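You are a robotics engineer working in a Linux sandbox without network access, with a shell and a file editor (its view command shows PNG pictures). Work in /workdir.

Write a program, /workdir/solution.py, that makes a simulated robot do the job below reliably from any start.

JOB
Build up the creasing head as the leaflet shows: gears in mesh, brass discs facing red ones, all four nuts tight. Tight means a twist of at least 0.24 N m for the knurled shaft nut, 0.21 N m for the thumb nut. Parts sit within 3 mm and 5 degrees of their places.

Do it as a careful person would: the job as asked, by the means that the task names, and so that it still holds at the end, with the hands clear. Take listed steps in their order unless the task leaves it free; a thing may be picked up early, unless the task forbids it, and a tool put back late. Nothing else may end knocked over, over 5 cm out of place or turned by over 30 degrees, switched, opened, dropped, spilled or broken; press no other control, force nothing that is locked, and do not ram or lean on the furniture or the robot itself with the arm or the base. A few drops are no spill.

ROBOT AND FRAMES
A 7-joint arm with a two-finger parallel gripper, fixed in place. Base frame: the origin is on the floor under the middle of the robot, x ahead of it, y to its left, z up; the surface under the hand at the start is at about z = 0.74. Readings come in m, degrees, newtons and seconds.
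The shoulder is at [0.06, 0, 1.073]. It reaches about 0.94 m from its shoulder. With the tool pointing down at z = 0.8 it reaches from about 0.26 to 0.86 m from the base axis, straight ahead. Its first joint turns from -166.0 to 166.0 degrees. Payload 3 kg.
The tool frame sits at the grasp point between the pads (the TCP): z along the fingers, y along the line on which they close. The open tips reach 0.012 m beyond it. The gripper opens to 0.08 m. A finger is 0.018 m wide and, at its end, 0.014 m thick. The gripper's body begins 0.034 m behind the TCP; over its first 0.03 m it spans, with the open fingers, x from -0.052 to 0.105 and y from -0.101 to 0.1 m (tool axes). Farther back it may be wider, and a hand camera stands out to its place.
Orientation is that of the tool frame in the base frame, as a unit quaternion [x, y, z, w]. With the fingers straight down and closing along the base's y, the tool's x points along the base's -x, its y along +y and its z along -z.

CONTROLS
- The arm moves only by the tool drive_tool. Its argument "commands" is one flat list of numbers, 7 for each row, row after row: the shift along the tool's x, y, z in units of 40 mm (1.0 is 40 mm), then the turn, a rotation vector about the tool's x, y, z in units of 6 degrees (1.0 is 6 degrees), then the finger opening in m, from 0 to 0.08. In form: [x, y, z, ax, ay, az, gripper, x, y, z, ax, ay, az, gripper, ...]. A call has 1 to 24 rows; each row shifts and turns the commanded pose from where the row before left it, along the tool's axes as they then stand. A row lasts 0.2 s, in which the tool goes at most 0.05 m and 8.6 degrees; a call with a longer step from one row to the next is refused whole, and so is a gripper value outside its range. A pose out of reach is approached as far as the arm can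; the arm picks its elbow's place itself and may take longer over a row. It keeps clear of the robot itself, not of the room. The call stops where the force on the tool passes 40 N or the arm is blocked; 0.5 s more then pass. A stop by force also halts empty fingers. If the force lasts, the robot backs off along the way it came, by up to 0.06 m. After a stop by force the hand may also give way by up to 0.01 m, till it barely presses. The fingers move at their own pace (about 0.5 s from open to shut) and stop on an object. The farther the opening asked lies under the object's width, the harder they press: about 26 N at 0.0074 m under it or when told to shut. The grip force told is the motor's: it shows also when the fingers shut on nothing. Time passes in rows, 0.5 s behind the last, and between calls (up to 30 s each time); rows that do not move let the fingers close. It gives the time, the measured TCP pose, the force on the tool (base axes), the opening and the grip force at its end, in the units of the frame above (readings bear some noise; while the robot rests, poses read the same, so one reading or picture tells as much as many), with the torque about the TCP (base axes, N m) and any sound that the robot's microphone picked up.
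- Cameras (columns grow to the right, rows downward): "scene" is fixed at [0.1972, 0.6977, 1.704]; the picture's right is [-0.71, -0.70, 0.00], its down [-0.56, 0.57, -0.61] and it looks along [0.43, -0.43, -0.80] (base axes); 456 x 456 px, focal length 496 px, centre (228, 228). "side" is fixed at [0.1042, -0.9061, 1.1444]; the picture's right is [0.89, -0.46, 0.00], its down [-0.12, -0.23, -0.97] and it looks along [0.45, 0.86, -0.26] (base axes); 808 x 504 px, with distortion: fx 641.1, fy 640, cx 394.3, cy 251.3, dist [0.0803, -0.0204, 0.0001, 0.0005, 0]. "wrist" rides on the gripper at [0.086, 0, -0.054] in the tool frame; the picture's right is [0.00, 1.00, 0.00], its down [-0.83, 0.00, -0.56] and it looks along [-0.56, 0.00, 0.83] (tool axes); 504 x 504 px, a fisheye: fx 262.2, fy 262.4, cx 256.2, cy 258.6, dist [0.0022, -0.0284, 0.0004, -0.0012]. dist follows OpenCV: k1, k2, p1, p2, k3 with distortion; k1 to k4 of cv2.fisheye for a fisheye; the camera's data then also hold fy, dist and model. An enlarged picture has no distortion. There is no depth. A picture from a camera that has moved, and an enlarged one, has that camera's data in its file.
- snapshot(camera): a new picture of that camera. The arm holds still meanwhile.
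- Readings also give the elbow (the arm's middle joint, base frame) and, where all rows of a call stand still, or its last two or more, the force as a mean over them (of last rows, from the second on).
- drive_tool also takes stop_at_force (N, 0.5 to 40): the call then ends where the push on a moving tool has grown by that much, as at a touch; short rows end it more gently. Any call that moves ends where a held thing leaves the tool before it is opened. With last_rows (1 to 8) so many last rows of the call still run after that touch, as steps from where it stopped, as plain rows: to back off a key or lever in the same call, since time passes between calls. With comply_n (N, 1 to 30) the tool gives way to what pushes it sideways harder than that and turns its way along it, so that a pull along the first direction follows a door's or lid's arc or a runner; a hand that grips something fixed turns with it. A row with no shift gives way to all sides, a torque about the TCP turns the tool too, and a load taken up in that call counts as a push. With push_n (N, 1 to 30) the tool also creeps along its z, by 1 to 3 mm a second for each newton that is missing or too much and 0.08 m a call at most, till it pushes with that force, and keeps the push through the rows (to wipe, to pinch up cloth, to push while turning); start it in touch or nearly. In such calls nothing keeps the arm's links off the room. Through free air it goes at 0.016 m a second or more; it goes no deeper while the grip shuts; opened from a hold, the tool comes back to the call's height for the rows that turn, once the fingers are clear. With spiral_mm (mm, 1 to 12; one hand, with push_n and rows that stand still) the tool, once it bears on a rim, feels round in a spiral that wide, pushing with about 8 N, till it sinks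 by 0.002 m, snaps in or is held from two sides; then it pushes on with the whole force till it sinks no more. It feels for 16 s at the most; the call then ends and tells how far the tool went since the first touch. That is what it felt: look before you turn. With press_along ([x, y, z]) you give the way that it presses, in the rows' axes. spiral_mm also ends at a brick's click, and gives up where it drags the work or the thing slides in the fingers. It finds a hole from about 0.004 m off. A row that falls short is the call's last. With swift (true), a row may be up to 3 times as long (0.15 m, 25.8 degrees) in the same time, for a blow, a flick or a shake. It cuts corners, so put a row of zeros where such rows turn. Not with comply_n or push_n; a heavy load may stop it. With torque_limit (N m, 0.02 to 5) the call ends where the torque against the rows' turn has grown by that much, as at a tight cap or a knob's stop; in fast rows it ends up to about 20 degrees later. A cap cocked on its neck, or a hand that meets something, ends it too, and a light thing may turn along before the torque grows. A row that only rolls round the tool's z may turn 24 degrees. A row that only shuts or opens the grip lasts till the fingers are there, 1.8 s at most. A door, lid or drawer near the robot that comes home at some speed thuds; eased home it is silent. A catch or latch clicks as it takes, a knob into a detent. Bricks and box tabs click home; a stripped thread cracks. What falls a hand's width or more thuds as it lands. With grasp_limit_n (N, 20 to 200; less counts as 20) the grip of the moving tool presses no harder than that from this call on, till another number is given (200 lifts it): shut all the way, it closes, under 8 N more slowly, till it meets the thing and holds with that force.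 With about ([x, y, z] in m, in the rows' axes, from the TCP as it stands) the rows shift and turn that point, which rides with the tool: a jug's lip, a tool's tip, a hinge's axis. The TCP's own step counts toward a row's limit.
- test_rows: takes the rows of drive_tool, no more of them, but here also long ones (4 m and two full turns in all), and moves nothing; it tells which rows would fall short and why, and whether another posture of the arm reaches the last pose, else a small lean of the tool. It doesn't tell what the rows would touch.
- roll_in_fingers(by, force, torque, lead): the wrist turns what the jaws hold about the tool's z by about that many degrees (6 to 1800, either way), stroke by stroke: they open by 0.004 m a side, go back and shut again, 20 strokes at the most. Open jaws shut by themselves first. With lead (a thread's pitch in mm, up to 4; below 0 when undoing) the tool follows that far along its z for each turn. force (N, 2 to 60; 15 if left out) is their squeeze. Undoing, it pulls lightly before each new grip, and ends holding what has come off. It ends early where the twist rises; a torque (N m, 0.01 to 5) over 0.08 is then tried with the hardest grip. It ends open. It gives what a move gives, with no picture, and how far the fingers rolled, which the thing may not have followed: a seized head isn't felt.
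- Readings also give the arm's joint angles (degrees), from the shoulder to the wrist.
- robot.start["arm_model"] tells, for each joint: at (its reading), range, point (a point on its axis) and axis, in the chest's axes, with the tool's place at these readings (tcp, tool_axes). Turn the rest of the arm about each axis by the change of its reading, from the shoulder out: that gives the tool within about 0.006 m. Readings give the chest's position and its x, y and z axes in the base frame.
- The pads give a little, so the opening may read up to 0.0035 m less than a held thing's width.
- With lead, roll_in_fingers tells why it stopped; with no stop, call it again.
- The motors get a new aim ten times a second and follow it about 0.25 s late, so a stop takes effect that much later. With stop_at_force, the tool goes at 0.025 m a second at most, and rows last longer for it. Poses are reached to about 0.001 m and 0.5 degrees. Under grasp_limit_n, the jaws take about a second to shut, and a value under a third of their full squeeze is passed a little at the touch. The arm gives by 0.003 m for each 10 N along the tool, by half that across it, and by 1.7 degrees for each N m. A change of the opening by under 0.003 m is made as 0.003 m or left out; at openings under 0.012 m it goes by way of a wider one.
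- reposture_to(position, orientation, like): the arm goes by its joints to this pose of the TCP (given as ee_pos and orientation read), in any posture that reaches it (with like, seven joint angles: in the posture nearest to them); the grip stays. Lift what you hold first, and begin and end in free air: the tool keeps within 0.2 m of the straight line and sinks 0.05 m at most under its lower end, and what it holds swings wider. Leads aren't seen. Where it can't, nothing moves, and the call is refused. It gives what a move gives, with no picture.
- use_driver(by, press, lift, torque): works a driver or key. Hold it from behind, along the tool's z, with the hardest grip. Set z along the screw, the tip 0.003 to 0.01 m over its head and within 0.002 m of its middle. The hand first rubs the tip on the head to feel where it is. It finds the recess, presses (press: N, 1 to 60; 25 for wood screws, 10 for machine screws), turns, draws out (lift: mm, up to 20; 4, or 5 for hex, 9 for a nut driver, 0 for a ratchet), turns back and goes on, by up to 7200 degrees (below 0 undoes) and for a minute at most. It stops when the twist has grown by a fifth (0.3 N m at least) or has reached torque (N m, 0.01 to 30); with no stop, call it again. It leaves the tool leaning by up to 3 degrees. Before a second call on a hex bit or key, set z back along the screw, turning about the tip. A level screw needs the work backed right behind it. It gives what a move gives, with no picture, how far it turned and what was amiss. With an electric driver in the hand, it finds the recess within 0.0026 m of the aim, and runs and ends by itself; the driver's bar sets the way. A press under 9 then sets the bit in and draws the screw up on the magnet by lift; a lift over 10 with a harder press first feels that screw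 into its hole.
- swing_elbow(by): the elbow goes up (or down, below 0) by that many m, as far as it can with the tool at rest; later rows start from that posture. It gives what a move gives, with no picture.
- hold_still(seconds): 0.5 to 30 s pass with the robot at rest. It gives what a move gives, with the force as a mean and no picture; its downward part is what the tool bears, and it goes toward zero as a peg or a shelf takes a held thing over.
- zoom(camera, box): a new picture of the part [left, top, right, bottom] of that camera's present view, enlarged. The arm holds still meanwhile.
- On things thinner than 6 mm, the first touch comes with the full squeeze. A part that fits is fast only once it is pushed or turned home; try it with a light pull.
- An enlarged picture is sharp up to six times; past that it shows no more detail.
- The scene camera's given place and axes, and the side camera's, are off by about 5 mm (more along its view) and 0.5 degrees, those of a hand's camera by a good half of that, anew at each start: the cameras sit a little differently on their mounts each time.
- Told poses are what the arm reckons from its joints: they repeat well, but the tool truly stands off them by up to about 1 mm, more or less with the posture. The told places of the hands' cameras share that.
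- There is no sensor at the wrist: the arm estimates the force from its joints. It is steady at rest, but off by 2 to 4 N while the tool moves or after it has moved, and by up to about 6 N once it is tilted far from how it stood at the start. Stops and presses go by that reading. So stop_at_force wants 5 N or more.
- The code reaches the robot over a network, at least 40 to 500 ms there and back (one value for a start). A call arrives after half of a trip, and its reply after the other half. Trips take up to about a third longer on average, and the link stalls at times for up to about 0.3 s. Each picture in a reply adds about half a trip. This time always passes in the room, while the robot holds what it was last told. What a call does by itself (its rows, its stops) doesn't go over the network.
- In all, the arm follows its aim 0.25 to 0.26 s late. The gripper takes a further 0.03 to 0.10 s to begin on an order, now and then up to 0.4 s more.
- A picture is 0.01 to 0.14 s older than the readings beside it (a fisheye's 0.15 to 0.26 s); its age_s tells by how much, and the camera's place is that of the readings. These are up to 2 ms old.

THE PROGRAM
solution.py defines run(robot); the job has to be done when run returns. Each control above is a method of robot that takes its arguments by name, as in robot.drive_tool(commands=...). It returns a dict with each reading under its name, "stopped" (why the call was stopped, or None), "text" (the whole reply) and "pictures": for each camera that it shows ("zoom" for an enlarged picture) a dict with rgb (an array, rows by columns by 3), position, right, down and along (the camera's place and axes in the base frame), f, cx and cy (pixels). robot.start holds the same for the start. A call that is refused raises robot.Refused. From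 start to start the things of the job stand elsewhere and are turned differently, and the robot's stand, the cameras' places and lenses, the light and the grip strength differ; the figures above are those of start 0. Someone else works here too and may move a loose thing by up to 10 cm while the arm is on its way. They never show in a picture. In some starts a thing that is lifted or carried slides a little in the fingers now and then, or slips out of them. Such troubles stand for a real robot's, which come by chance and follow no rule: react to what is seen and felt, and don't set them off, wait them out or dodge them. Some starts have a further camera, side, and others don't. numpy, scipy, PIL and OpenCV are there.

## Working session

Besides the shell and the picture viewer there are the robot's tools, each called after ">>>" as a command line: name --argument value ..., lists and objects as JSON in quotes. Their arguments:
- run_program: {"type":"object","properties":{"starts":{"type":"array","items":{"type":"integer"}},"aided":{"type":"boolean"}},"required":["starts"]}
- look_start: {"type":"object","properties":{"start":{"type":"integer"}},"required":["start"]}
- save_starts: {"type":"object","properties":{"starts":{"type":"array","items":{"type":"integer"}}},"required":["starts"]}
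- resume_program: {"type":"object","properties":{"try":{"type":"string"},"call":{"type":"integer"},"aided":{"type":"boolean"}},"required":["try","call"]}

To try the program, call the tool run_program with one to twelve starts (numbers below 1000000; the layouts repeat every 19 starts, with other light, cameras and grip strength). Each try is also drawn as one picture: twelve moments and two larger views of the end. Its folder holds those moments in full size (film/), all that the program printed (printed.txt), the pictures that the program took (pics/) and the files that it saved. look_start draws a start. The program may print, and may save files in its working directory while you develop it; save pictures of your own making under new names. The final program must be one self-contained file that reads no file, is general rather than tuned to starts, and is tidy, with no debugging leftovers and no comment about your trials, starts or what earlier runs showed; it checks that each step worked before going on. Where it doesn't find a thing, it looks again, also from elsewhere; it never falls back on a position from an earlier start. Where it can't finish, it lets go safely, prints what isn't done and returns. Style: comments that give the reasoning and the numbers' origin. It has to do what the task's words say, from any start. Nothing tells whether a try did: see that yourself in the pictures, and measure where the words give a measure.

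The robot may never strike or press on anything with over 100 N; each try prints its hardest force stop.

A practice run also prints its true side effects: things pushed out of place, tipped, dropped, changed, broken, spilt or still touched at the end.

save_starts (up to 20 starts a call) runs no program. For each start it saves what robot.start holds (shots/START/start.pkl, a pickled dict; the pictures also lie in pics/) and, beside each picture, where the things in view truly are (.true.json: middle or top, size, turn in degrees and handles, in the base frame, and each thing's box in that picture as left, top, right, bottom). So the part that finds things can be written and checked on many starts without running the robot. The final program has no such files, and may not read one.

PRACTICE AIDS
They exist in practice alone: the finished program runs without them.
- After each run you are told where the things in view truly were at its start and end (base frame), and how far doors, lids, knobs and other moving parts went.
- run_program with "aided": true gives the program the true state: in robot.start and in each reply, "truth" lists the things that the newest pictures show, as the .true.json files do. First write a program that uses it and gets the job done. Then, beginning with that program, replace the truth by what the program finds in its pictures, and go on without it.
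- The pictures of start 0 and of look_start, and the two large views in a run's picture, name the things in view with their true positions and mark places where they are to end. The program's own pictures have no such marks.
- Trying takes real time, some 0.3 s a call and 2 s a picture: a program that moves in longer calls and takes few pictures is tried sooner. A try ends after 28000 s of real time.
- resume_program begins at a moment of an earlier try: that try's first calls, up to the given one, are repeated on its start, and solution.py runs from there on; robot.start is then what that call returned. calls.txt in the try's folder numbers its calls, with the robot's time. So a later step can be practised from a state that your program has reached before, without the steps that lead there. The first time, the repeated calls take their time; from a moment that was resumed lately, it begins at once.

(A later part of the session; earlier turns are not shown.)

View /workdir/v/a.png

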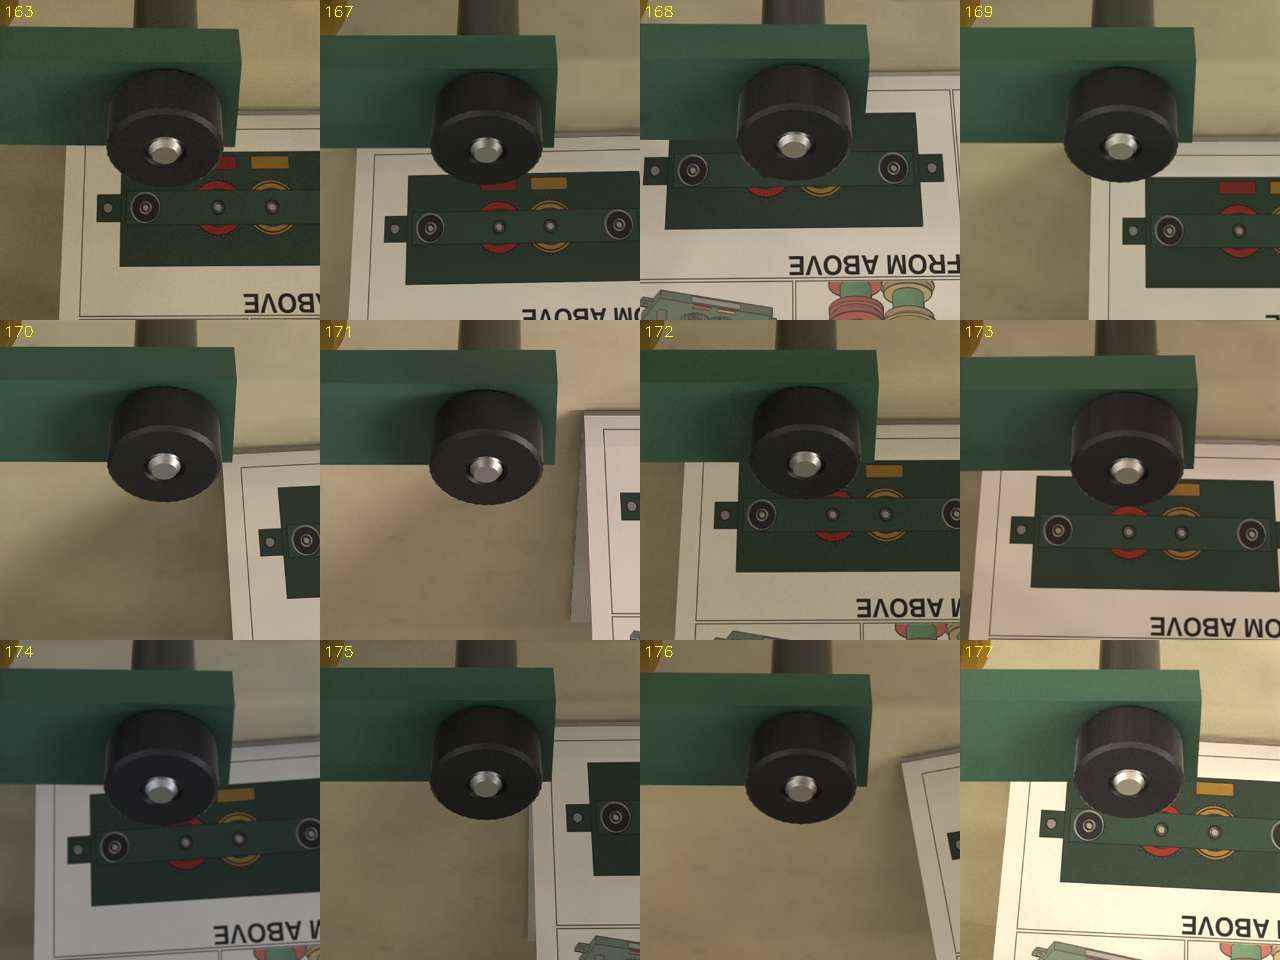

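View /workdir/runs/048_start176/film.png

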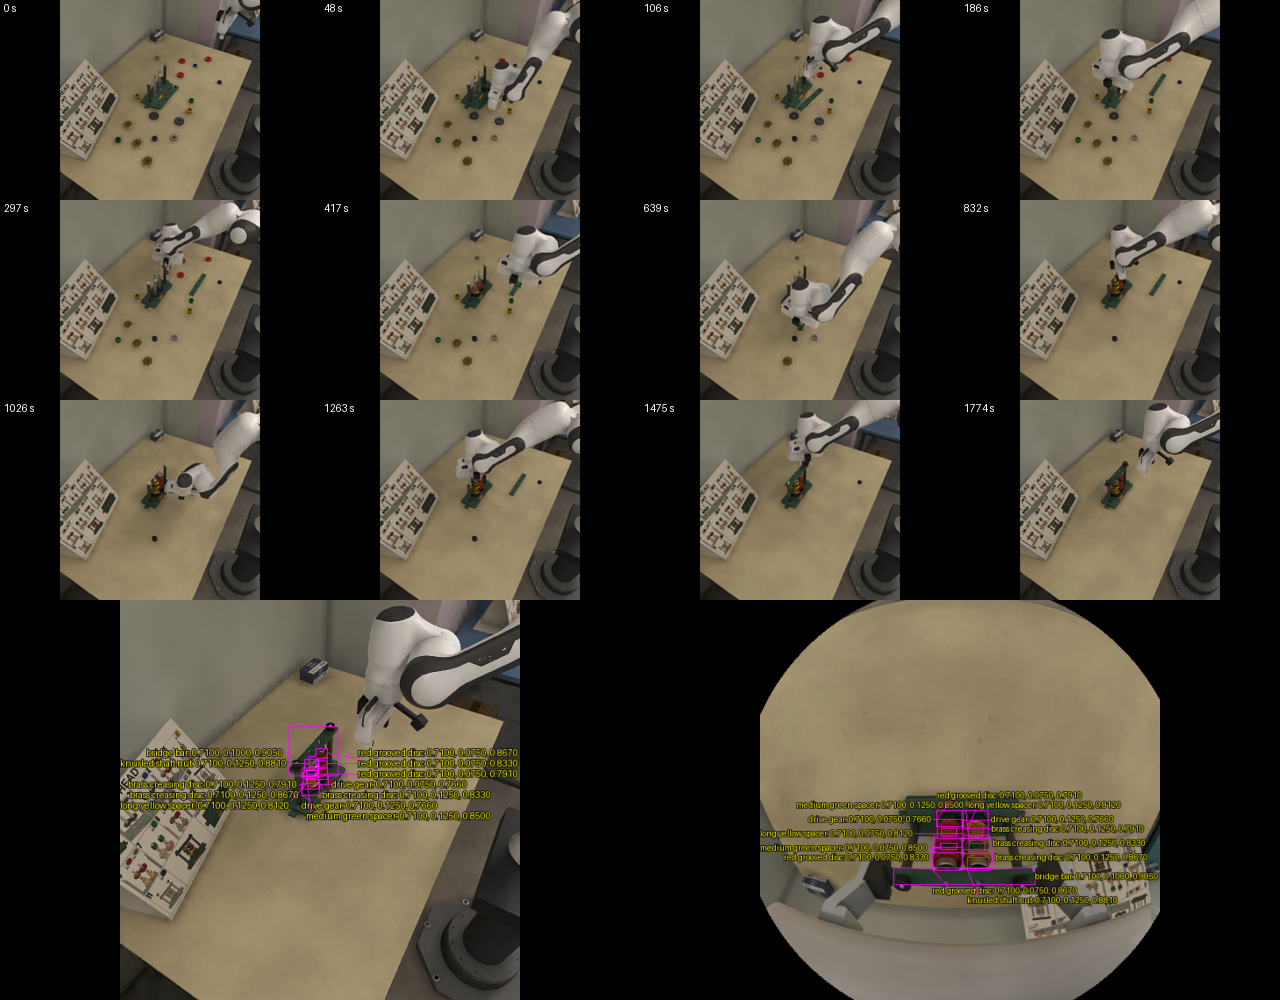

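>>> run_program --starts '[178,179,180,181,182,183,184,185,186,187,188,189]' --aided false

```text
start 178: the program ran to its end; ended at 1251 s after 879 calls; force stops 0; side effects: none; picture: runs/049_start178/film.png
truly, at the start (base frame, m): drive gear middle [0.519, 0.346, 0.746], turned -38.0 degrees; short blue spacer middle [0.704, -0.283, 0.746], turned 88.0 degrees; brass creasing disc middle [0.746, 0.251, 0.747], turned 36.0 degrees; long yellow spacer middle [0.768, 0.185, 0.754], turned 2.0 degrees; brass creasing disc middle [0.551, 0.465, 0.747], turned -136.0 degrees; medium green spacer middle [0.425, -0.177, 0.75], turned -126.0 degrees; brass creasing disc middle [0.573, 0.197, 0.747], turned -35.0 degrees; drive gear middle [0.729, 0.541, 0.746], turned 158.0 degrees; short blue spacer middle [0.696, -0.126, 0.746], turned -81.0 degrees; red grooved disc middle [0.547, -0.145, 0.747], turned 59.0 degrees; long yellow spacer middle [0.745, 0.341, 0.754], turned 93.0 degrees; red grooved disc middle [0.571, -0.228, 0.747], turned 41.0 degrees; medium green spacer middle [0.679, 0.282, 0.75], turned -113.0 degrees; red grooved disc middle [0.815, -0.206, 0.747], turned -71.0 degrees; bridge bar middle [0.489, -0.03, 0.746], turned -29.0 degrees; knurled shaft nut middle [0.749, -0.124, 0.747], turned 82.0 degrees
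truly, at the end (base frame, m): drive gear middle [0.66, 0.025, 0.766], turned -47.0 degrees; short blue spacer middle [0.66, 0.025, 0.778], turned 73.0 degrees; brass creasing disc middle [0.66, 0.075, 0.833], turned 32.0 degrees; long yellow spacer middle [0.66, 0.075, 0.812], turned 10.0 degrees; brass creasing disc middle [0.66, 0.075, 0.867], turned -141.0 degrees; medium green spacer middle [0.66, 0.075, 0.85], turned -136.0 degrees; brass creasing disc middle [0.66, 0.075, 0.791], turned -43.0 degrees; drive gear middle [0.66, 0.075, 0.766], turned 164.0 degrees; short blue spacer middle [0.66, 0.075, 0.778], turned -87.0 degrees; red grooved disc middle [0.66, 0.025, 0.791], turned 58.0 degrees; long yellow spacer middle [0.66, 0.025, 0.812], turned 83.0 degrees; red grooved disc middle [0.66, 0.025, 0.833], turned 46.0 degrees; medium green spacer middle [0.66, 0.025, 0.85], turned -114.0 degrees; red grooved disc middle [0.66, 0.025, 0.867], turned -73.0 degrees; bridge bar middle [0.659, 0.05, 0.905], turned 90.0 degrees; knurled shaft nut middle [0.66, 0.075, 0.881], turned 112.0 degrees
The creasing head is built up, and its four nuts are tight.

start 179: the program ran to its end; ended at 1607 s after 949 calls; force stops 0; side effects: none; picture: runs/049_start179/film.png
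truly, at the start (base frame, m): drive gear middle [0.824, 0.152, 0.746], turned -37.0 degrees; short blue spacer middle [0.55, -0.235, 0.746], turned -11.0 degrees; brass creasing disc middle [0.623, 0.472, 0.747], turned -93.0 degrees; long yellow spacer middle [0.675, -0.238, 0.754], turned 111.0 degrees; brass creasing disc middle [0.357, 0.31, 0.747], turned 102.0 degrees; medium green spacer middle [0.586, 0.128, 0.75], turned 134.0 degrees; brass creasing disc middle [0.41, 0.544, 0.747], turned 121.0 degrees; drive gear middle [0.571, 0.374, 0.746], turned -138.0 degrees; short blue spacer middle [0.916, -0.012, 0.746], turned 88.0 degrees; red grooved disc middle [0.556, -0.344, 0.747], turned 150.0 degrees; long yellow spacer middle [0.772, 0.275, 0.754], turned 168.0 degrees; red grooved disc middle [0.475, -0.218, 0.747], turned 34.0 degrees; medium green spacer middle [0.746, 0.519, 0.75], turned 140.0 degrees; red grooved disc middle [0.704, -0.107, 0.747], turned 30.0 degrees; bridge bar middle [0.49, 0.041, 0.746], turned 83.0 degrees; knurled shaft nut middle [0.631, -0.07, 0.747], turned 79.0 degrees
truly, at the end (base frame, m): drive gear middle [0.66, 0.175, 0.766], turned -34.0 degrees; short blue spacer middle [0.66, 0.125, 0.778], turned 7.0 degrees; brass creasing disc middle [0.66, 0.175, 0.833], turned -97.0 degrees; long yellow spacer middle [0.66, 0.125, 0.812], turned 106.0 degrees; brass creasing disc middle [0.66, 0.175, 0.791], turned 97.0 degrees; medium green spacer middle [0.66, 0.175, 0.85], turned 131.0 degrees; brass creasing disc middle [0.66, 0.175, 0.867], turned 109.0 degrees; drive gear middle [0.66, 0.125, 0.766], turned -141.0 degrees; short blue spacer middle [0.66, 0.175, 0.778], turned 42.0 degrees; red grooved disc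 middle [0.66, 0.125, 0.867], turned 137.0 degrees; long yellow spacer middle [0.66, 0.175, 0.812], turned 170.0 degrees; red grooved disc middle [0.66, 0.125, 0.833], turned 24.0 degrees; medium green spacer middle [0.66, 0.125, 0.85], turned 114.0 degrees; red grooved disc middle [0.66, 0.125, 0.791], turned 18.0 degrees; bridge bar middle [0.66, 0.149, 0.905], turned 90.0 degrees; knurled shaft nut middle [0.66, 0.175, 0.881], turned 102.0 degrees
Trying again: the shaft nut slipped out of the fingers.
Trying again: the shaft nut slipped out of the fingers.
Trying again: the bridge bar slipped out of the fingers.
The creasing head is built up, and its four nuts are tight.

start 180: the program ran to its end; ended at 1675 s after 1005 calls; force stops 0; side effects: none; picture: runs/049_start180/film.png
truly, at the start (base frame, m): drive gear middle [0.39, 0.315, 0.746], turned 41.0 degrees; short blue spacer middle [0.549, -0.097, 0.746], turned 70.0 degrees; brass creasing disc middle [0.774, 0.471, 0.747], turned 150.0 degrees; long yellow spacer middle [0.591, 0.018, 0.754], turned 153.0 degrees; brass creasing disc middle [0.662, 0.419, 0.747], turned -57.0 degrees; medium green spacer middle [0.655, -0.09, 0.75], turned 147.0 degrees; brass creasing disc middle [0.57, 0.524, 0.747], turned -175.0 degrees; drive gear middle [0.814, 0.238, 0.746], turned -47.0 degrees; short blue spacer middle [0.861, -0.225, 0.746], turned -74.0 degrees; red grooved disc middle [0.663, -0.342, 0.747], turned -143.0 degrees; long yellow spacer middle [0.519, 0.322, 0.754], turned -109.0 degrees; red grooved disc middle [0.534, -0.21, 0.747], turned 87.0 degrees; medium green spacer middle [0.788, 0.15, 0.75], turned -21.0 degrees; red grooved disc middle [0.759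, -0.089, 0.747], turned -116.0 degrees; bridge bar middle [0.509, 0.097, 0.746], turned -172.0 degrees; knurled shaft nut middle [0.854, -0.053, 0.747], turned -114.0 degrees
truly, at the end (base frame, m): drive gear middle [0.71, 0.075, 0.766], turned 40.0 degrees; short blue spacer middle [0.71, 0.075, 0.778], turned 61.0 degrees; brass creasing disc middle [0.71, 0.125, 0.867], turned 124.0 degrees; long yellow spacer middle [0.71, 0.125, 0.812], turned 135.0 degrees; brass creasing disc middle [0.71, 0.125, 0.791], turned -55.0 degrees; medium green spacer middle [0.71, 0.075, 0.85], turned 141.0 degrees; brass creasing disc middle [0.71, 0.125, 0.833], turned 172.0 degrees; drive gear middle [0.71, 0.125, 0.766], turned -51.0 degrees; short blue spacer middle [0.71, 0.125, 0.778], turned -64.0 degrees; red grooved disc middle [0.71, 0.075, 0.833], turned -148.0 degrees; long yellow spacer middle [0.71, 0.075, 0.812], turned -107.0 degrees; red grooved disc middle [0.71, 0.075, 0.791], turned 84.0 degrees; medium green spacer middle [0.71, 0.125, 0.85], turned -31.0 degrees; red grooved disc middle [0.71, 0.075, 0.867], turned -120.0 degrees; bridge bar middle [0.71, 0.099, 0.905], turned -90.0 degrees; knurled shaft nut middle [0.71, 0.125, 0.881], turned -67.0 degrees
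Trying again: the brass disc slipped out of the fingers.
Trying again: the long yellow spacer is no longer where it was seen.
Trying again: the shaft nut slipped out of the fingers.
The creasing head is built up, and its four nuts are tight.

start 181: the program ran to its end; ended at 1666 s after 964 calls; force stops 0; side effects: none; picture: runs/049_start181/film.png
truly, at the start (base frame, m): drive gear middle [0.713, 0.367, 0.746], turned 153.0 degrees; short blue spacer middle [0.561, -0.289, 0.746], turned 105.0 degrees; brass creasing disc middle [0.637, 0.088, 0.747], turned -82.0 degrees; long yellow spacer middle [0.722, -0.251, 0.754], turned -134.0 degrees; brass creasing disc middle [0.431, 0.166, 0.747], turned -43.0 degrees; medium green spacer middle [0.573, -0.346, 0.75], turned -14.0 degrees; brass creasing disc middle [0.822, 0.102, 0.747], turned -145.0 degrees; drive gear middle [0.6, -0.113, 0.746], turned 64.0 degrees; short blue spacer middle [0.746, -0.512, 0.746], turned -76.0 degrees; red grooved disc middle [0.657, -0.394, 0.747], turned -111.0 degrees; long yellow spacer middle [0.747, 0.144, 0.754], turned 64.0 degrees; red grooved disc middle [0.854, -0.162, 0.747], turned 67.0 degrees; medium green spacer middle [0.842, 0.361, 0.75], turned 10.0 degrees; red grooved disc middle [0.64, -0.25, 0.747], turned -18.0 degrees; bridge bar middle [0.498, -0.133, 0.746], turned 84.0 degrees; knurled shaft nut middle [0.82, -0.25, 0.747], turned -94.0 degrees
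truly, at the end (base frame, m): drive gear middle [0.71, -0.075, 0.766], turned 159.0 degrees; short blue spacer middle [0.71, -0.125, 0.778], turned 84.0 degrees; brass creasing disc middle [0.71, -0.075, 0.791], turned -84.0 degrees; long yellow spacer middle [0.71, -0.075, 0.812], turned -124.0 degrees; brass creasing disc middle [0.71, -0.075, 0.867], turned -51.0 degrees; medium green spacer middle [0.71, -0.125, 0.85], turned -26.0 degrees; brass creasing disc middle [0.71, -0.075, 0.833], turned -147.0 degrees; drive gear middle [0.71, -0.125, 0.766], turned 102.0 degrees; short blue spacer middle [0.71, -0.075, 0.778], turned -92.0 degrees; red grooved disc middle [0.71, -0.125, 0.833], turned -114.0 degrees; long yellow spacer middle [0.71, -0.125, 0.812], turned 43.0 degrees; red grooved disc middle [0.71, -0.125, 0.867], turned 55.0 degrees; medium green spacer middle [0.71, -0.075, 0.85], turned 32.0 degrees; red grooved disc middle [0.71, -0.125, 0.791], turned -16.0 degrees; bridge bar middle [0.71, -0.1, 0.905], turned -90.0 degrees; knurled shaft nut middle [0.71, -0.075, 0.881], turned -68.0 degrees
Trying again: the medium green spacer is no longer where it was seen.
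The creasing head is built up, and its four nuts are tight.

start 182: the program ran to its end; ended at 1323 s after 885 calls; force stops 0; side effects: none; picture: runs/049_start182/film.png
truly, at the start (base frame, m): drive gear middle [0.539, 0.106, 0.746], turned 174.0 degrees; short blue spacer middle [0.766, -0.5, 0.746], turned -10.0 degrees; brass creasing disc middle [0.777, 0.399, 0.747], turned 28.0 degrees; long yellow spacer middle [0.652, -0.206, 0.754], turned 126.0 degrees; brass creasing disc middle [0.756, 0.268, 0.747], turned -87.0 degrees; medium green spacer middle [0.577, -0.355, 0.75], turned 87.0 degrees; brass creasing disc middle [0.621, 0.381, 0.747], turned -152.0 degrees; drive gear middle [0.423, -0.019, 0.746], turned -121.0 degrees; short blue spacer middle [0.689, -0.456, 0.746], turned -31.0 degrees; red grooved disc middle [0.783, -0.015, 0.747], turned -127.0 degrees; long yellow spacer middle [0.584, -0.001, 0.754], turned 151.0 degrees; red grooved disc middle [0.767, -0.121, 0.747], turned -18.0 degrees; medium green spacer middle [0.785, 0.122, 0.75], turned 145.0 degrees; red grooved disc middle [0.421, -0.392, 0.747], turned 165.0 degrees; bridge bar middle [0.517, -0.156, 0.746], turned 94.0 degrees; knurled shaft nut middle [0.444, -0.223, 0.747], turned 147.0 degrees
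truly, at the end (base frame, m): drive gear middle [0.66, -0.075, 0.766], turned -176.0 degrees; short blue spacer middle [0.66, -0.025, 0.778], turned 7.0 degrees; brass creasing disc middle [0.66, -0.025, 0.867], turned 3.0 degrees; long yellow spacer middle [0.66, -0.025, 0.812], turned 121.0 degrees; brass creasing disc middle [0.66, -0.025, 0.791], turned -99.0 degrees; medium green spacer middle [0.66, -0.025, 0.85], turned 78.0 degrees; brass creasing disc middle [0.66, -0.025, 0.833], turned -161.0 degrees; drive gear middle [0.66, -0.025, 0.766], turned -123.0 degrees; short blue spacer middle [0.66, -0.075, 0.778], turned -33.0 degrees; red grooved disc middle [0.66, -0.075, 0.867], turned -134.0 degrees; long yellow spacer middle [0.66, -0.075, 0.812], turned -139.0 degrees; red grooved disc middle [0.66, -0.075, 0.833], turned -27.0 degrees; medium green spacer middle [0.66, -0.075, 0.85], turned -171.0 degrees; red grooved disc middle [0.66, -0.075, 0.791], turned 163.0 degrees; bridge bar middle [0.66, -0.051, 0.905], turned 90.0 degrees; knurled shaft nut middle [0.66, -0.025, 0.881], turned 168.0 degrees
Trying again: the long yellow spacer is no longer where it was seen.
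The creasing head is built up, and its four nuts are tight.

start 183: the program ran to its end; ended at 1420 s after 879 calls; force stops 0; side effects: none; picture: runs/049_start183/film.png
truly, at the start (base frame, m): drive gear middle [0.76, 0.365, 0.746], turned -88.0 degrees; short blue spacer middle [0.568, -0.082, 0.746], turned -54.0 degrees; brass creasing disc middle [0.387, 0.539, 0.747], turned 119.0 degrees; long yellow spacer middle [0.891, 0.015, 0.754], turned 132.0 degrees; brass creasing disc middle [0.507, 0.49, 0.747], turned -107.0 degrees; medium green spacer middle [0.684, -0.01, 0.75], turned -76.0 degrees; brass creasing disc middle [0.568, 0.243, 0.747], turned -111.0 degrees; drive gear middle [0.77, 0.237, 0.746], turned 67.0 degrees; short blue spacer middle [0.776, -0.003, 0.746], turned -168.0 degrees; red grooved disc middle [0.366, -0.142, 0.747], turned -62.0 degrees; long yellow spacer middle [0.781, 0.136, 0.754], turned 47.0 degrees; red grooved disc middle [0.685, -0.131, 0.747], turned -141.0 degrees; medium green spacer middle [0.509, 0.354, 0.75], turned -73.0 degrees; red grooved disc middle [0.816, -0.189, 0.747], turned 2.0 degrees; bridge bar middle [0.495, 0.074, 0.746], turned 43.0 degrees; knurled shaft nut middle [0.595, -0.32, 0.747], turned -139.0 degrees
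truly, at the end (base frame, m): drive gear middle [0.66, 0.125, 0.766], turned -90.0 degrees; short blue spacer middle [0.66, 0.125, 0.778], turned -61.0 degrees; brass creasing disc middle [0.66, 0.175, 0.867], turned 107.0 degrees; long yellow spacer middle [0.66, 0.175, 0.812], turned 127.0 degrees; brass creasing disc middle [0.66, 0.175, 0.833], turned -111.0 degrees; medium green spacer middle [0.66, 0.175, 0.85], turned -86.0 degrees; brass creasing disc middle [0.66, 0.175, 0.791], turned -49.0 degrees; drive gear middle [0.66, 0.175, 0.766], turned 60.0 degrees; short blue spacer middle [0.66, 0.175, 0.778], turned -165.0 degrees; red grooved disc middle [0.66, 0.125, 0.833], turned -68.0 degrees; long yellow spacer middle [0.66, 0.125, 0.812], turned 42.0 degrees; red grooved disc middle [0.66, 0.125, 0.791], turned -153.0 degrees; medium green spacer middle [0.66, 0.125, 0.85], turned -82.0 degrees; red grooved disc middle [0.66, 0.125, 0.867], turned -7.0 degrees; bridge bar middle [0.66, 0.15, 0.905], turned 90.0 degrees; knurled shaft nut middle [0.66, 0.175, 0.881], turned -115.0 degrees
The creasing head is built up, and its four nuts are tight.

start 184: the program ran to its end; ended at 1711 s after 946 calls; force stops 0; side effects: none; picture: runs/049_start184/film.png
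truly, at the start (base frame, m): drive gear middle [0.415, 0.547, 0.746], turned -10.0 degrees; short blue spacer middle [0.488, -0.074, 0.746], turned -151.0 degrees; brass creasing disc middle [0.43, 0.078, 0.747], turned 150.0 degrees; long yellow spacer middle [0.891, 0.087, 0.754], turned -156.0 degrees; brass creasing disc middle [0.57, 0.467, 0.747], turned 79.0 degrees; medium green spacer middle [0.36, -0.189, 0.75], turned 13.0 degrees; brass creasing disc middle [0.528, 0.372, 0.747], turned 55.0 degrees; drive gear middle [0.715, 0.336, 0.746], turned -77.0 degrees; short blue spacer middle [0.777, 0.11, 0.746], turned 173.0 degrees; red grooved disc middle [0.801, 0.027, 0.747], turned 88.0 degrees; long yellow spacer middle [0.621, 0.321, 0.754], turned 148.0 degrees; red grooved disc middle [0.632, -0.05, 0.747], turned 117.0 degrees; medium green spacer middle [0.789, 0.469, 0.75], turned -2.0 degrees; red grooved disc middle [0.816, -0.116, 0.747], turned -178.0 degrees; bridge bar middle [0.544, 0.102, 0.746], turned -86.0 degrees; knurled shaft nut middle [0.712, -0.013, 0.747], turned -140.0 degrees
truly, at the end (base frame, m): drive gear middle [0.66, 0.125, 0.766], turned -6.0 degrees; short blue spacer middle [0.66, 0.125, 0.778], turned -143.0 degrees; brass creasing disc middle [0.66, 0.175, 0.791], turned 130.0 degrees; long yellow spacer middle [0.66, 0.175, 0.812], turned -164.0 degrees; brass creasing disc middle [0.66, 0.175, 0.867], turned 74.0 degrees; medium green spacer middle [0.66, 0.125, 0.85], turned 10.0 degrees; brass creasing disc middle [0.66, 0.175, 0.833], turned 52.0 degrees; drive gear middle [0.66, 0.175, 0.766], turned -75.0 degrees; short blue spacer middle [0.66, 0.175, 0.778], turned -166.0 degrees; red grooved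 disc middle [0.66, 0.125, 0.833], turned 84.0 degrees; long yellow spacer middle [0.66, 0.125, 0.812], turned 177.0 degrees; red grooved disc middle [0.66, 0.125, 0.791], turned 113.0 degrees; medium green spacer middle [0.66, 0.175, 0.85], turned 21.0 degrees; red grooved disc middle [0.66, 0.125, 0.867], turned 178.0 degrees; bridge bar middle [0.66, 0.15, 0.905], turned -90.0 degrees; knurled shaft nut middle [0.66, 0.175, 0.881], turned -110.0 degrees
Trying again: the brass disc slipped out of the fingers.
The creasing head is built up, and its four nuts are tight.

start 185: the program ran to its end; ended at 1396 s after 914 calls; force stops 0; side effects: none; picture: runs/049_start185/film.png
truly, at the start (base frame, m): drive gear middle [0.585, 0.331, 0.746], turned 103.0 degrees; short blue spacer middle [0.428, -0.017, 0.746], turned -178.0 degrees; brass creasing disc middle [0.751, 0.093, 0.747], turned -128.0 degrees; long yellow spacer middle [0.9, -0.163, 0.754], turned 28.0 degrees; brass creasing disc middle [0.752, 0.386, 0.747], turned 116.0 degrees; medium green spacer middle [0.586, -0.194, 0.75], turned 49.0 degrees; brass creasing disc middle [0.608, 0.486, 0.747], turned -155.0 degrees; drive gear middle [0.44, 0.436, 0.746], turned -172.0 degrees; short blue spacer middle [0.53, -0.271, 0.746], turned 63.0 degrees; red grooved disc middle [0.755, -0.254, 0.747], turned 179.0 degrees; long yellow spacer middle [0.774, 0.482, 0.754], turned 80.0 degrees; red grooved disc middle [0.387, 0.119, 0.747], turned -115.0 degrees; medium green spacer middle [0.663, 0.351, 0.75], turned -100.0 degrees; red grooved disc middle [0.427, -0.102, 0.747], turned 71.0 degrees; bridge bar middle [0.419, 0.314, 0.746], turned 13.0 degrees; knurled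 shaft nut middle [0.549, 0.094, 0.747], turned -94.0 degrees
truly, at the end (base frame, m): drive gear middle [0.66, 0.125, 0.766], turned 115.0 degrees; short blue spacer middle [0.66, 0.125, 0.778], turned 174.0 degrees; brass creasing disc middle [0.66, 0.175, 0.867], turned -138.0 degrees; long yellow spacer middle [0.66, 0.175, 0.812], turned -10.0 degrees; brass creasing disc middle [0.66, 0.175, 0.833], turned 108.0 degrees; medium green spacer middle [0.66, 0.175, 0.85], turned 42.0 degrees; brass creasing disc middle [0.66, 0.175, 0.791], turned -158.0 degrees; drive gear middle [0.66, 0.175, 0.766], turned -178.0 degrees; short blue spacer middle [0.66, 0.175, 0.778], turned 54.0 degrees; red grooved disc middle [0.66, 0.125, 0.867], turned 164.0 degrees; long yellow spacer middle [0.66, 0.125, 0.812], turned 147.0 degrees; red grooved disc middle [0.66, 0.125, 0.791], turned -116.0 degrees; medium green spacer middle [0.66, 0.125, 0.85], turned -75.0 degrees; red grooved disc middle [0.66, 0.125, 0.833], turned 71.0 degrees; bridge bar middle [0.66, 0.151, 0.905], turned 90.0 degrees; knurled shaft nut middle [0.66, 0.125, 0.881], turned -31.0 degrees
Trying again: the long yellow spacer slipped out of the fingers.
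Trying again: the long yellow spacer slipped out of the fingers.
The creasing head is built up, and its four nuts are tight.

start 186: the program ran to its end; ended at 1310 s after 884 calls; force stops 0; side effects: none; picture: runs/049_start186/film.png
truly, at the start (base frame, m): drive gear middle [0.672, 0.377, 0.746], turned 104.0 degrees; short blue spacer middle [0.55, -0.161, 0.746], turned -67.0 degrees; brass creasing disc middle [0.669, 0.219, 0.747], turned 115.0 degrees; long yellow spacer middle [0.652, -0.176, 0.754], turned 13.0 degrees; brass creasing disc middle [0.577, 0.357, 0.747], turned -157.0 degrees; medium green spacer middle [0.786, -0.175, 0.75], turned 141.0 degrees; brass creasing disc middle [0.612, 0.461, 0.747], turned -88.0 degrees; drive gear middle [0.368, 0.222, 0.746], turned -124.0 degrees; short blue spacer middle [0.737, 0.125, 0.746], turned -164.0 degrees; red grooved disc middle [0.743, 0.06, 0.747], turned 99.0 degrees; long yellow spacer middle [0.446, -0.047, 0.754], turned -44.0 degrees; red grooved disc middle [0.808, -0.085, 0.747], turned 28.0 degrees; medium green spacer middle [0.77, 0.456, 0.75], turned -23.0 degrees; red grooved disc middle [0.415, -0.172, 0.747], turned 73.0 degrees; bridge bar middle [0.545, 0.089, 0.746], turned -85.0 degrees; knurled shaft nut middle [0.77, -0.261, 0.747], turned 53.0 degrees
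truly, at the end (base frame, m): drive gear middle [0.66, 0.075, 0.766], turned 111.0 degrees; short blue spacer middle [0.66, 0.025, 0.778], turned -66.0 degrees; brass creasing disc middle [0.66, 0.075, 0.791], turned 86.0 degrees; long yellow spacer middle [0.66, 0.075, 0.812], turned 16.0 degrees; brass creasing disc middle [0.66, 0.075, 0.833], turned -167.0 degrees; medium green spacer middle [0.66, 0.025, 0.85], turned 138.0 degrees; brass creasing disc middle [0.66, 0.075, 0.867], turned -101.0 degrees; drive gear middle [0.66, 0.025, 0.766], turned -121.0 degrees; short blue spacer middle [0.66, 0.075, 0.778], turned -169.0 degrees; red grooved disc middle [0.66, 0.025, 0.867], turned 94.0 degrees; long yellow spacer middle [0.66, 0.025, 0.812], turned -38.0 degrees; red grooved disc middle [0.66, 0.025, 0.833], turned 17.0 degrees; medium green spacer middle [0.66, 0.075, 0.85], turned -23.0 degrees; red grooved disc middle [0.66, 0.025, 0.791], turned 77.0 degrees; bridge bar middle [0.66, 0.05, 0.905], turned -90.0 degrees; knurled shaft nut middle [0.66, 0.075, 0.881], turned 76.0 degrees
Trying again: the red disc is no longer where it was seen.
The creasing head is built up, and its four nuts are tight.

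start 187: the program ran to its end; ended at 1317 s after 929 calls; force stops 0; side effects: none; picture: runs/049_start187/film.png
truly, at the start (base frame, m): drive gear middle [0.551, 0.502, 0.746], turned -93.0 degrees; short blue spacer middle [0.449, -0.132, 0.746], turned 130.0 degrees; brass creasing disc middle [0.524, 0.304, 0.747], turned -93.0 degrees; long yellow spacer middle [0.54, -0.017, 0.754], turned 103.0 degrees; brass creasing disc middle [0.739, 0.187, 0.747], turned -6.0 degrees; medium green spacer middle [0.515, -0.291, 0.75], turned 57.0 degrees; brass creasing disc middle [0.417, 0.46, 0.747], turned 58.0 degrees; drive gear middle [0.665, 0.321, 0.746], turned -50.0 degrees; short blue spacer middle [0.681, -0.141, 0.746], turned 5.0 degrees; red grooved disc middle [0.628, -0.218, 0.747], turned 174.0 degrees; long yellow spacer middle [0.732, 0.062, 0.754], turned -17.0 degrees; red grooved disc middle [0.696, -0.064, 0.747], turned 50.0 degrees; medium green spacer middle [0.719, 0.41, 0.75], turned -8.0 degrees; red grooved disc middle [0.559, -0.084, 0.747], turned 26.0 degrees; bridge bar middle [0.437, 0.096, 0.746], turned 167.0 degrees; knurled shaft nut middle [0.757, -0.216, 0.747], turned -21.0 degrees
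truly, at the end (base frame, m): drive gear middle [0.66, 0.175, 0.766], turned -88.0 degrees; short blue spacer middle [0.66, 0.125, 0.778], turned 129.0 degrees; brass creasing disc middle [0.66, 0.175, 0.791], turned -96.0 degrees; long yellow spacer middle [0.66, 0.125, 0.812], turned 104.0 degrees; brass creasing disc middle [0.66, 0.175, 0.867], turned -13.0 degrees; medium green spacer middle [0.66, 0.175, 0.85], turned 57.0 degrees; brass creasing disc middle [0.66, 0.175, 0.833], turned 54.0 degrees; drive gear middle [0.66, 0.125, 0.766], turned -68.0 degrees; short blue spacer middle [0.66, 0.175, 0.778], turned 9.0 degrees; red grooved disc middle [0.66, 0.125, 0.833], turned 163.0 degrees; long yellow spacer middle [0.66, 0.175, 0.812], turned -28.0 degrees; red grooved disc middle [0.66, 0.124, 0.867], turned 44.0 degrees; medium green spacer middle [0.66, 0.125, 0.85], turned -13.0 degrees; red grooved disc middle [0.66, 0.125, 0.791], turned 24.0 degrees; bridge bar middle [0.66, 0.15, 0.905], turned -90.0 degrees; knurled shaft nut middle [0.66, 0.125, 0.881], turned 0.0 degrees
Trying again: the bridge bar is no longer where it was seen.
The creasing head is built up, and its four nuts are tight.

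start 188: the program ran to its end; ended at 158 s after 82 calls; force stops 24, the hardest at 60 N; side effects: none; picture: runs/049_start188/film.png
truly, at the start (base frame, m): drive gear middle [0.628, 0.231, 0.746], turned 79.0 degrees; short blue spacer middle [0.79, -0.389, 0.746], turned -149.0 degrees; brass creasing disc middle [0.478, 0.046, 0.747], turned 53.0 degrees; long yellow spacer middle [0.595, -0.321, 0.754], turned 15.0 degrees; brass creasing disc middle [0.538, 0.3, 0.747], turned 35.0 degrees; medium green spacer middle [0.893, -0.226, 0.75], turned 119.0 degrees; brass creasing disc middle [0.576, 0.099, 0.747], turned 136.0 degrees; drive gear middle [0.67, 0.107, 0.746], turned -82.0 degrees; short blue spacer middle [0.494, -0.232, 0.746], turned 90.0 degrees; red grooved disc middle [0.721, -0.506, 0.747], turned 86.0 degrees; long yellow spacer middle [0.743, 0.22, 0.754], turned 159.0 degrees; red grooved disc middle [0.638, -0.461, 0.747], turned 138.0 degrees; medium green spacer middle [0.629, 0.296, 0.75], turned -166.0 degrees; red grooved disc middle [0.705, -0.292, 0.747], turned -133.0 degrees; bridge bar middle [0.572, -0.075, 0.746], turned 85.0 degrees; knurled shaft nut middle [0.645, -0.378, 0.747], turned 174.0 degrees
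truly, at the end (base frame, m): drive gear middle [0.66, -0.125, 0.766], turned 85.0 degrees; short blue spacer middle [0.79, -0.389, 0.746], turned -149.0 degrees; brass creasing disc middle [0.478, 0.046, 0.747], turned 53.0 degrees; long yellow spacer middle [0.595, -0.321, 0.754], turned 15.0 degrees; brass creasing disc middle [0.538, 0.3, 0.747], turned 35.0 degrees; medium green spacer middle [0.893, -0.226, 0.75], turned 119.0 degrees; brass creasing disc middle [0.576, 0.099, 0.747], turned 136.0 degrees; drive gear middle [0.66, -0.175, 0.766], turned -77.0 degrees; short blue spacer middle [0.494, -0.232, 0.746], turned 90.0 degrees; red grooved disc middle [0.721, -0.506, 0.747], turned 86.0 degrees; long yellow spacer middle [0.743, 0.22, 0.754], turned 159.0 degrees; red grooved disc middle [0.638, -0.461, 0.747], turned 138.0 degrees; medium green spacer middle [0.629, 0.296, 0.75], turned -166.0 degrees; red grooved disc middle [0.705, -0.292, 0.747], turned -133.0 degrees; bridge bar middle [0.501, -0.096, 0.746], turned 87.0 degrees; knurled shaft nut middle [0.645, -0.378, 0.747], turned 174.0 degrees
Trying again: the bridge bar is no longer where it was seen.
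Trying again: the arm's way was not free.
Trying again: the arm's way was not free.
Trying again: the arm's way was not free.
Trying again: the arm's way was not free.
Trying again: the arm's way was not free.
Trying again: the arm's way was not free.
Trying again: the arm's way was not free.
Trying again: the arm's way was not free.
Trying again: the arm's way was not free.
Trying again: the arm's way was not free.
Stopped: too many attempts went wrong. Not done: put a drive gear on the shaft by the yellow label; put a short blue spacer on the shaft by the red label; put a short blue spacer on the shaft by the yellow label; put a red disc on the shaft by the red label; put a brass disc on the shaft by the yellow label; put a long yellow spacer on the shaft by the red label; put a long yellow spacer on the shaft by the yellow label; put a red disc on the shaft by the red label; put a brass disc on the shaft by the yellow label; put a medium green spacer on the shaft by the red label; put a medium green spacer on the shaft by the yellow label; put a red disc on the shaft by the red label; put a brass disc on the shaft by the yellow label; start the shaft nut by the red label; tighten the shaft nut by the red label; start the shaft nut by the yellow label; tighten the shaft nut by the yellow label; lay the bridge bar on; start the thumb nut by the red label; tighten the thumb nut by the red label; start the thumb nut by the yellow label; tighten the thumb nut by the yellow label.

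start 189: the program ran to its end; ended at 2115 s after 1178 calls; force stops 0; side effects: none; picture: runs/049_start189/film.png
truly, at the start (base frame, m): drive gear middle [0.326, -0.273, 0.746], turned 130.0 degrees; short blue spacer middle [0.095, -0.81, 0.746], turned 128.0 degrees; brass creasing disc middle [0.429, -0.455, 0.747], turned -6.0 degrees; long yellow spacer middle [0.501, -0.639, 0.754], turned 40.0 degrees; brass creasing disc middle [0.816, -0.339, 0.747], turned -111.0 degrees; medium green spacer middle [0.168, -0.495, 0.75], turned 37.0 degrees; brass creasing disc middle [0.61, -0.428, 0.747], turned 47.0 degrees; drive gear middle [0.604, -0.273, 0.746], turned 84.0 degrees; short blue spacer middle [0.543, -0.587, 0.746], turned 85.0 degrees; red grooved disc middle [0.273, -0.676, 0.747], turned -90.0 degrees; long yellow spacer middle [0.565, -0.341, 0.754], turned 135.0 degrees; red grooved disc middle [0.159, -0.75, 0.747], turned -82.0 degrees; medium green spacer middle [0.578, -0.498, 0.75], turned -15.0 degrees; red grooved disc middle [0.079, -0.578, 0.747], turned -99.0 degrees; bridge bar middle [0.231, -0.468, 0.746], turned -48.0 degrees; knurled shaft nut middle [0.504, -0.711, 0.747], turned 63.0 degrees
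truly, at the end (base frame, m): drive gear middle [0.413, -0.59, 0.766], turned 128.0 degrees; short blue spacer middle [0.413, -0.59, 0.778], turned 164.0 degrees; brass creasing disc middle [0.449, -0.555, 0.791], turned 56.0 degrees; long yellow spacer middle [0.449, -0.555, 0.812], turned 137.0 degrees; brass creasing disc middle [0.449, -0.555, 0.867], turned -123.0 degrees; medium green spacer middle [0.449, -0.555, 0.85], turned 28.0 degrees; brass creasing disc middle [0.449, -0.555, 0.833], turned 42.0 degrees; drive gear middle [0.449, -0.555, 0.766], turned 78.0 degrees; short blue spacer middle [0.449, -0.555, 0.778], turned 110.0 degrees; red grooved disc middle [0.414, -0.591, 0.791], turned -91.0 degrees; long yellow spacer middle [0.414, -0.591, 0.812], turned 130.0 degrees; red grooved disc middle [0.414, -0.591, 0.867], turned -89.0 degrees; medium green spacer middle [0.414, -0.59, 0.85], turned -20.0 degrees; red grooved disc middle [0.413, -0.591, 0.833], turned -95.0 degrees; bridge bar middle [0.432, -0.573, 0.905], turned 45.0 degrees; knurled shaft nut middle [0.414, -0.59, 0.881], turned 81.0 degrees
Trying again: the short blue spacer slipped out of the fingers.
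Trying again: the short blue spacer slipped out of the fingers.
Trying again: the long yellow spacer slipped out of the fingers.
Trying again: the red disc slipped out of the fingers.
Trying again: the red disc is no longer where it was seen.
Trying again: the brass disc slipped out of the fingers.
Trying again: the shaft nut slipped out of the fingers.
Trying again: the shaft nut slipped out of the fingers.
Trying again: the shaft nut slipped out of the fingers.
The creasing head is built up, and its four nuts are tight.
```

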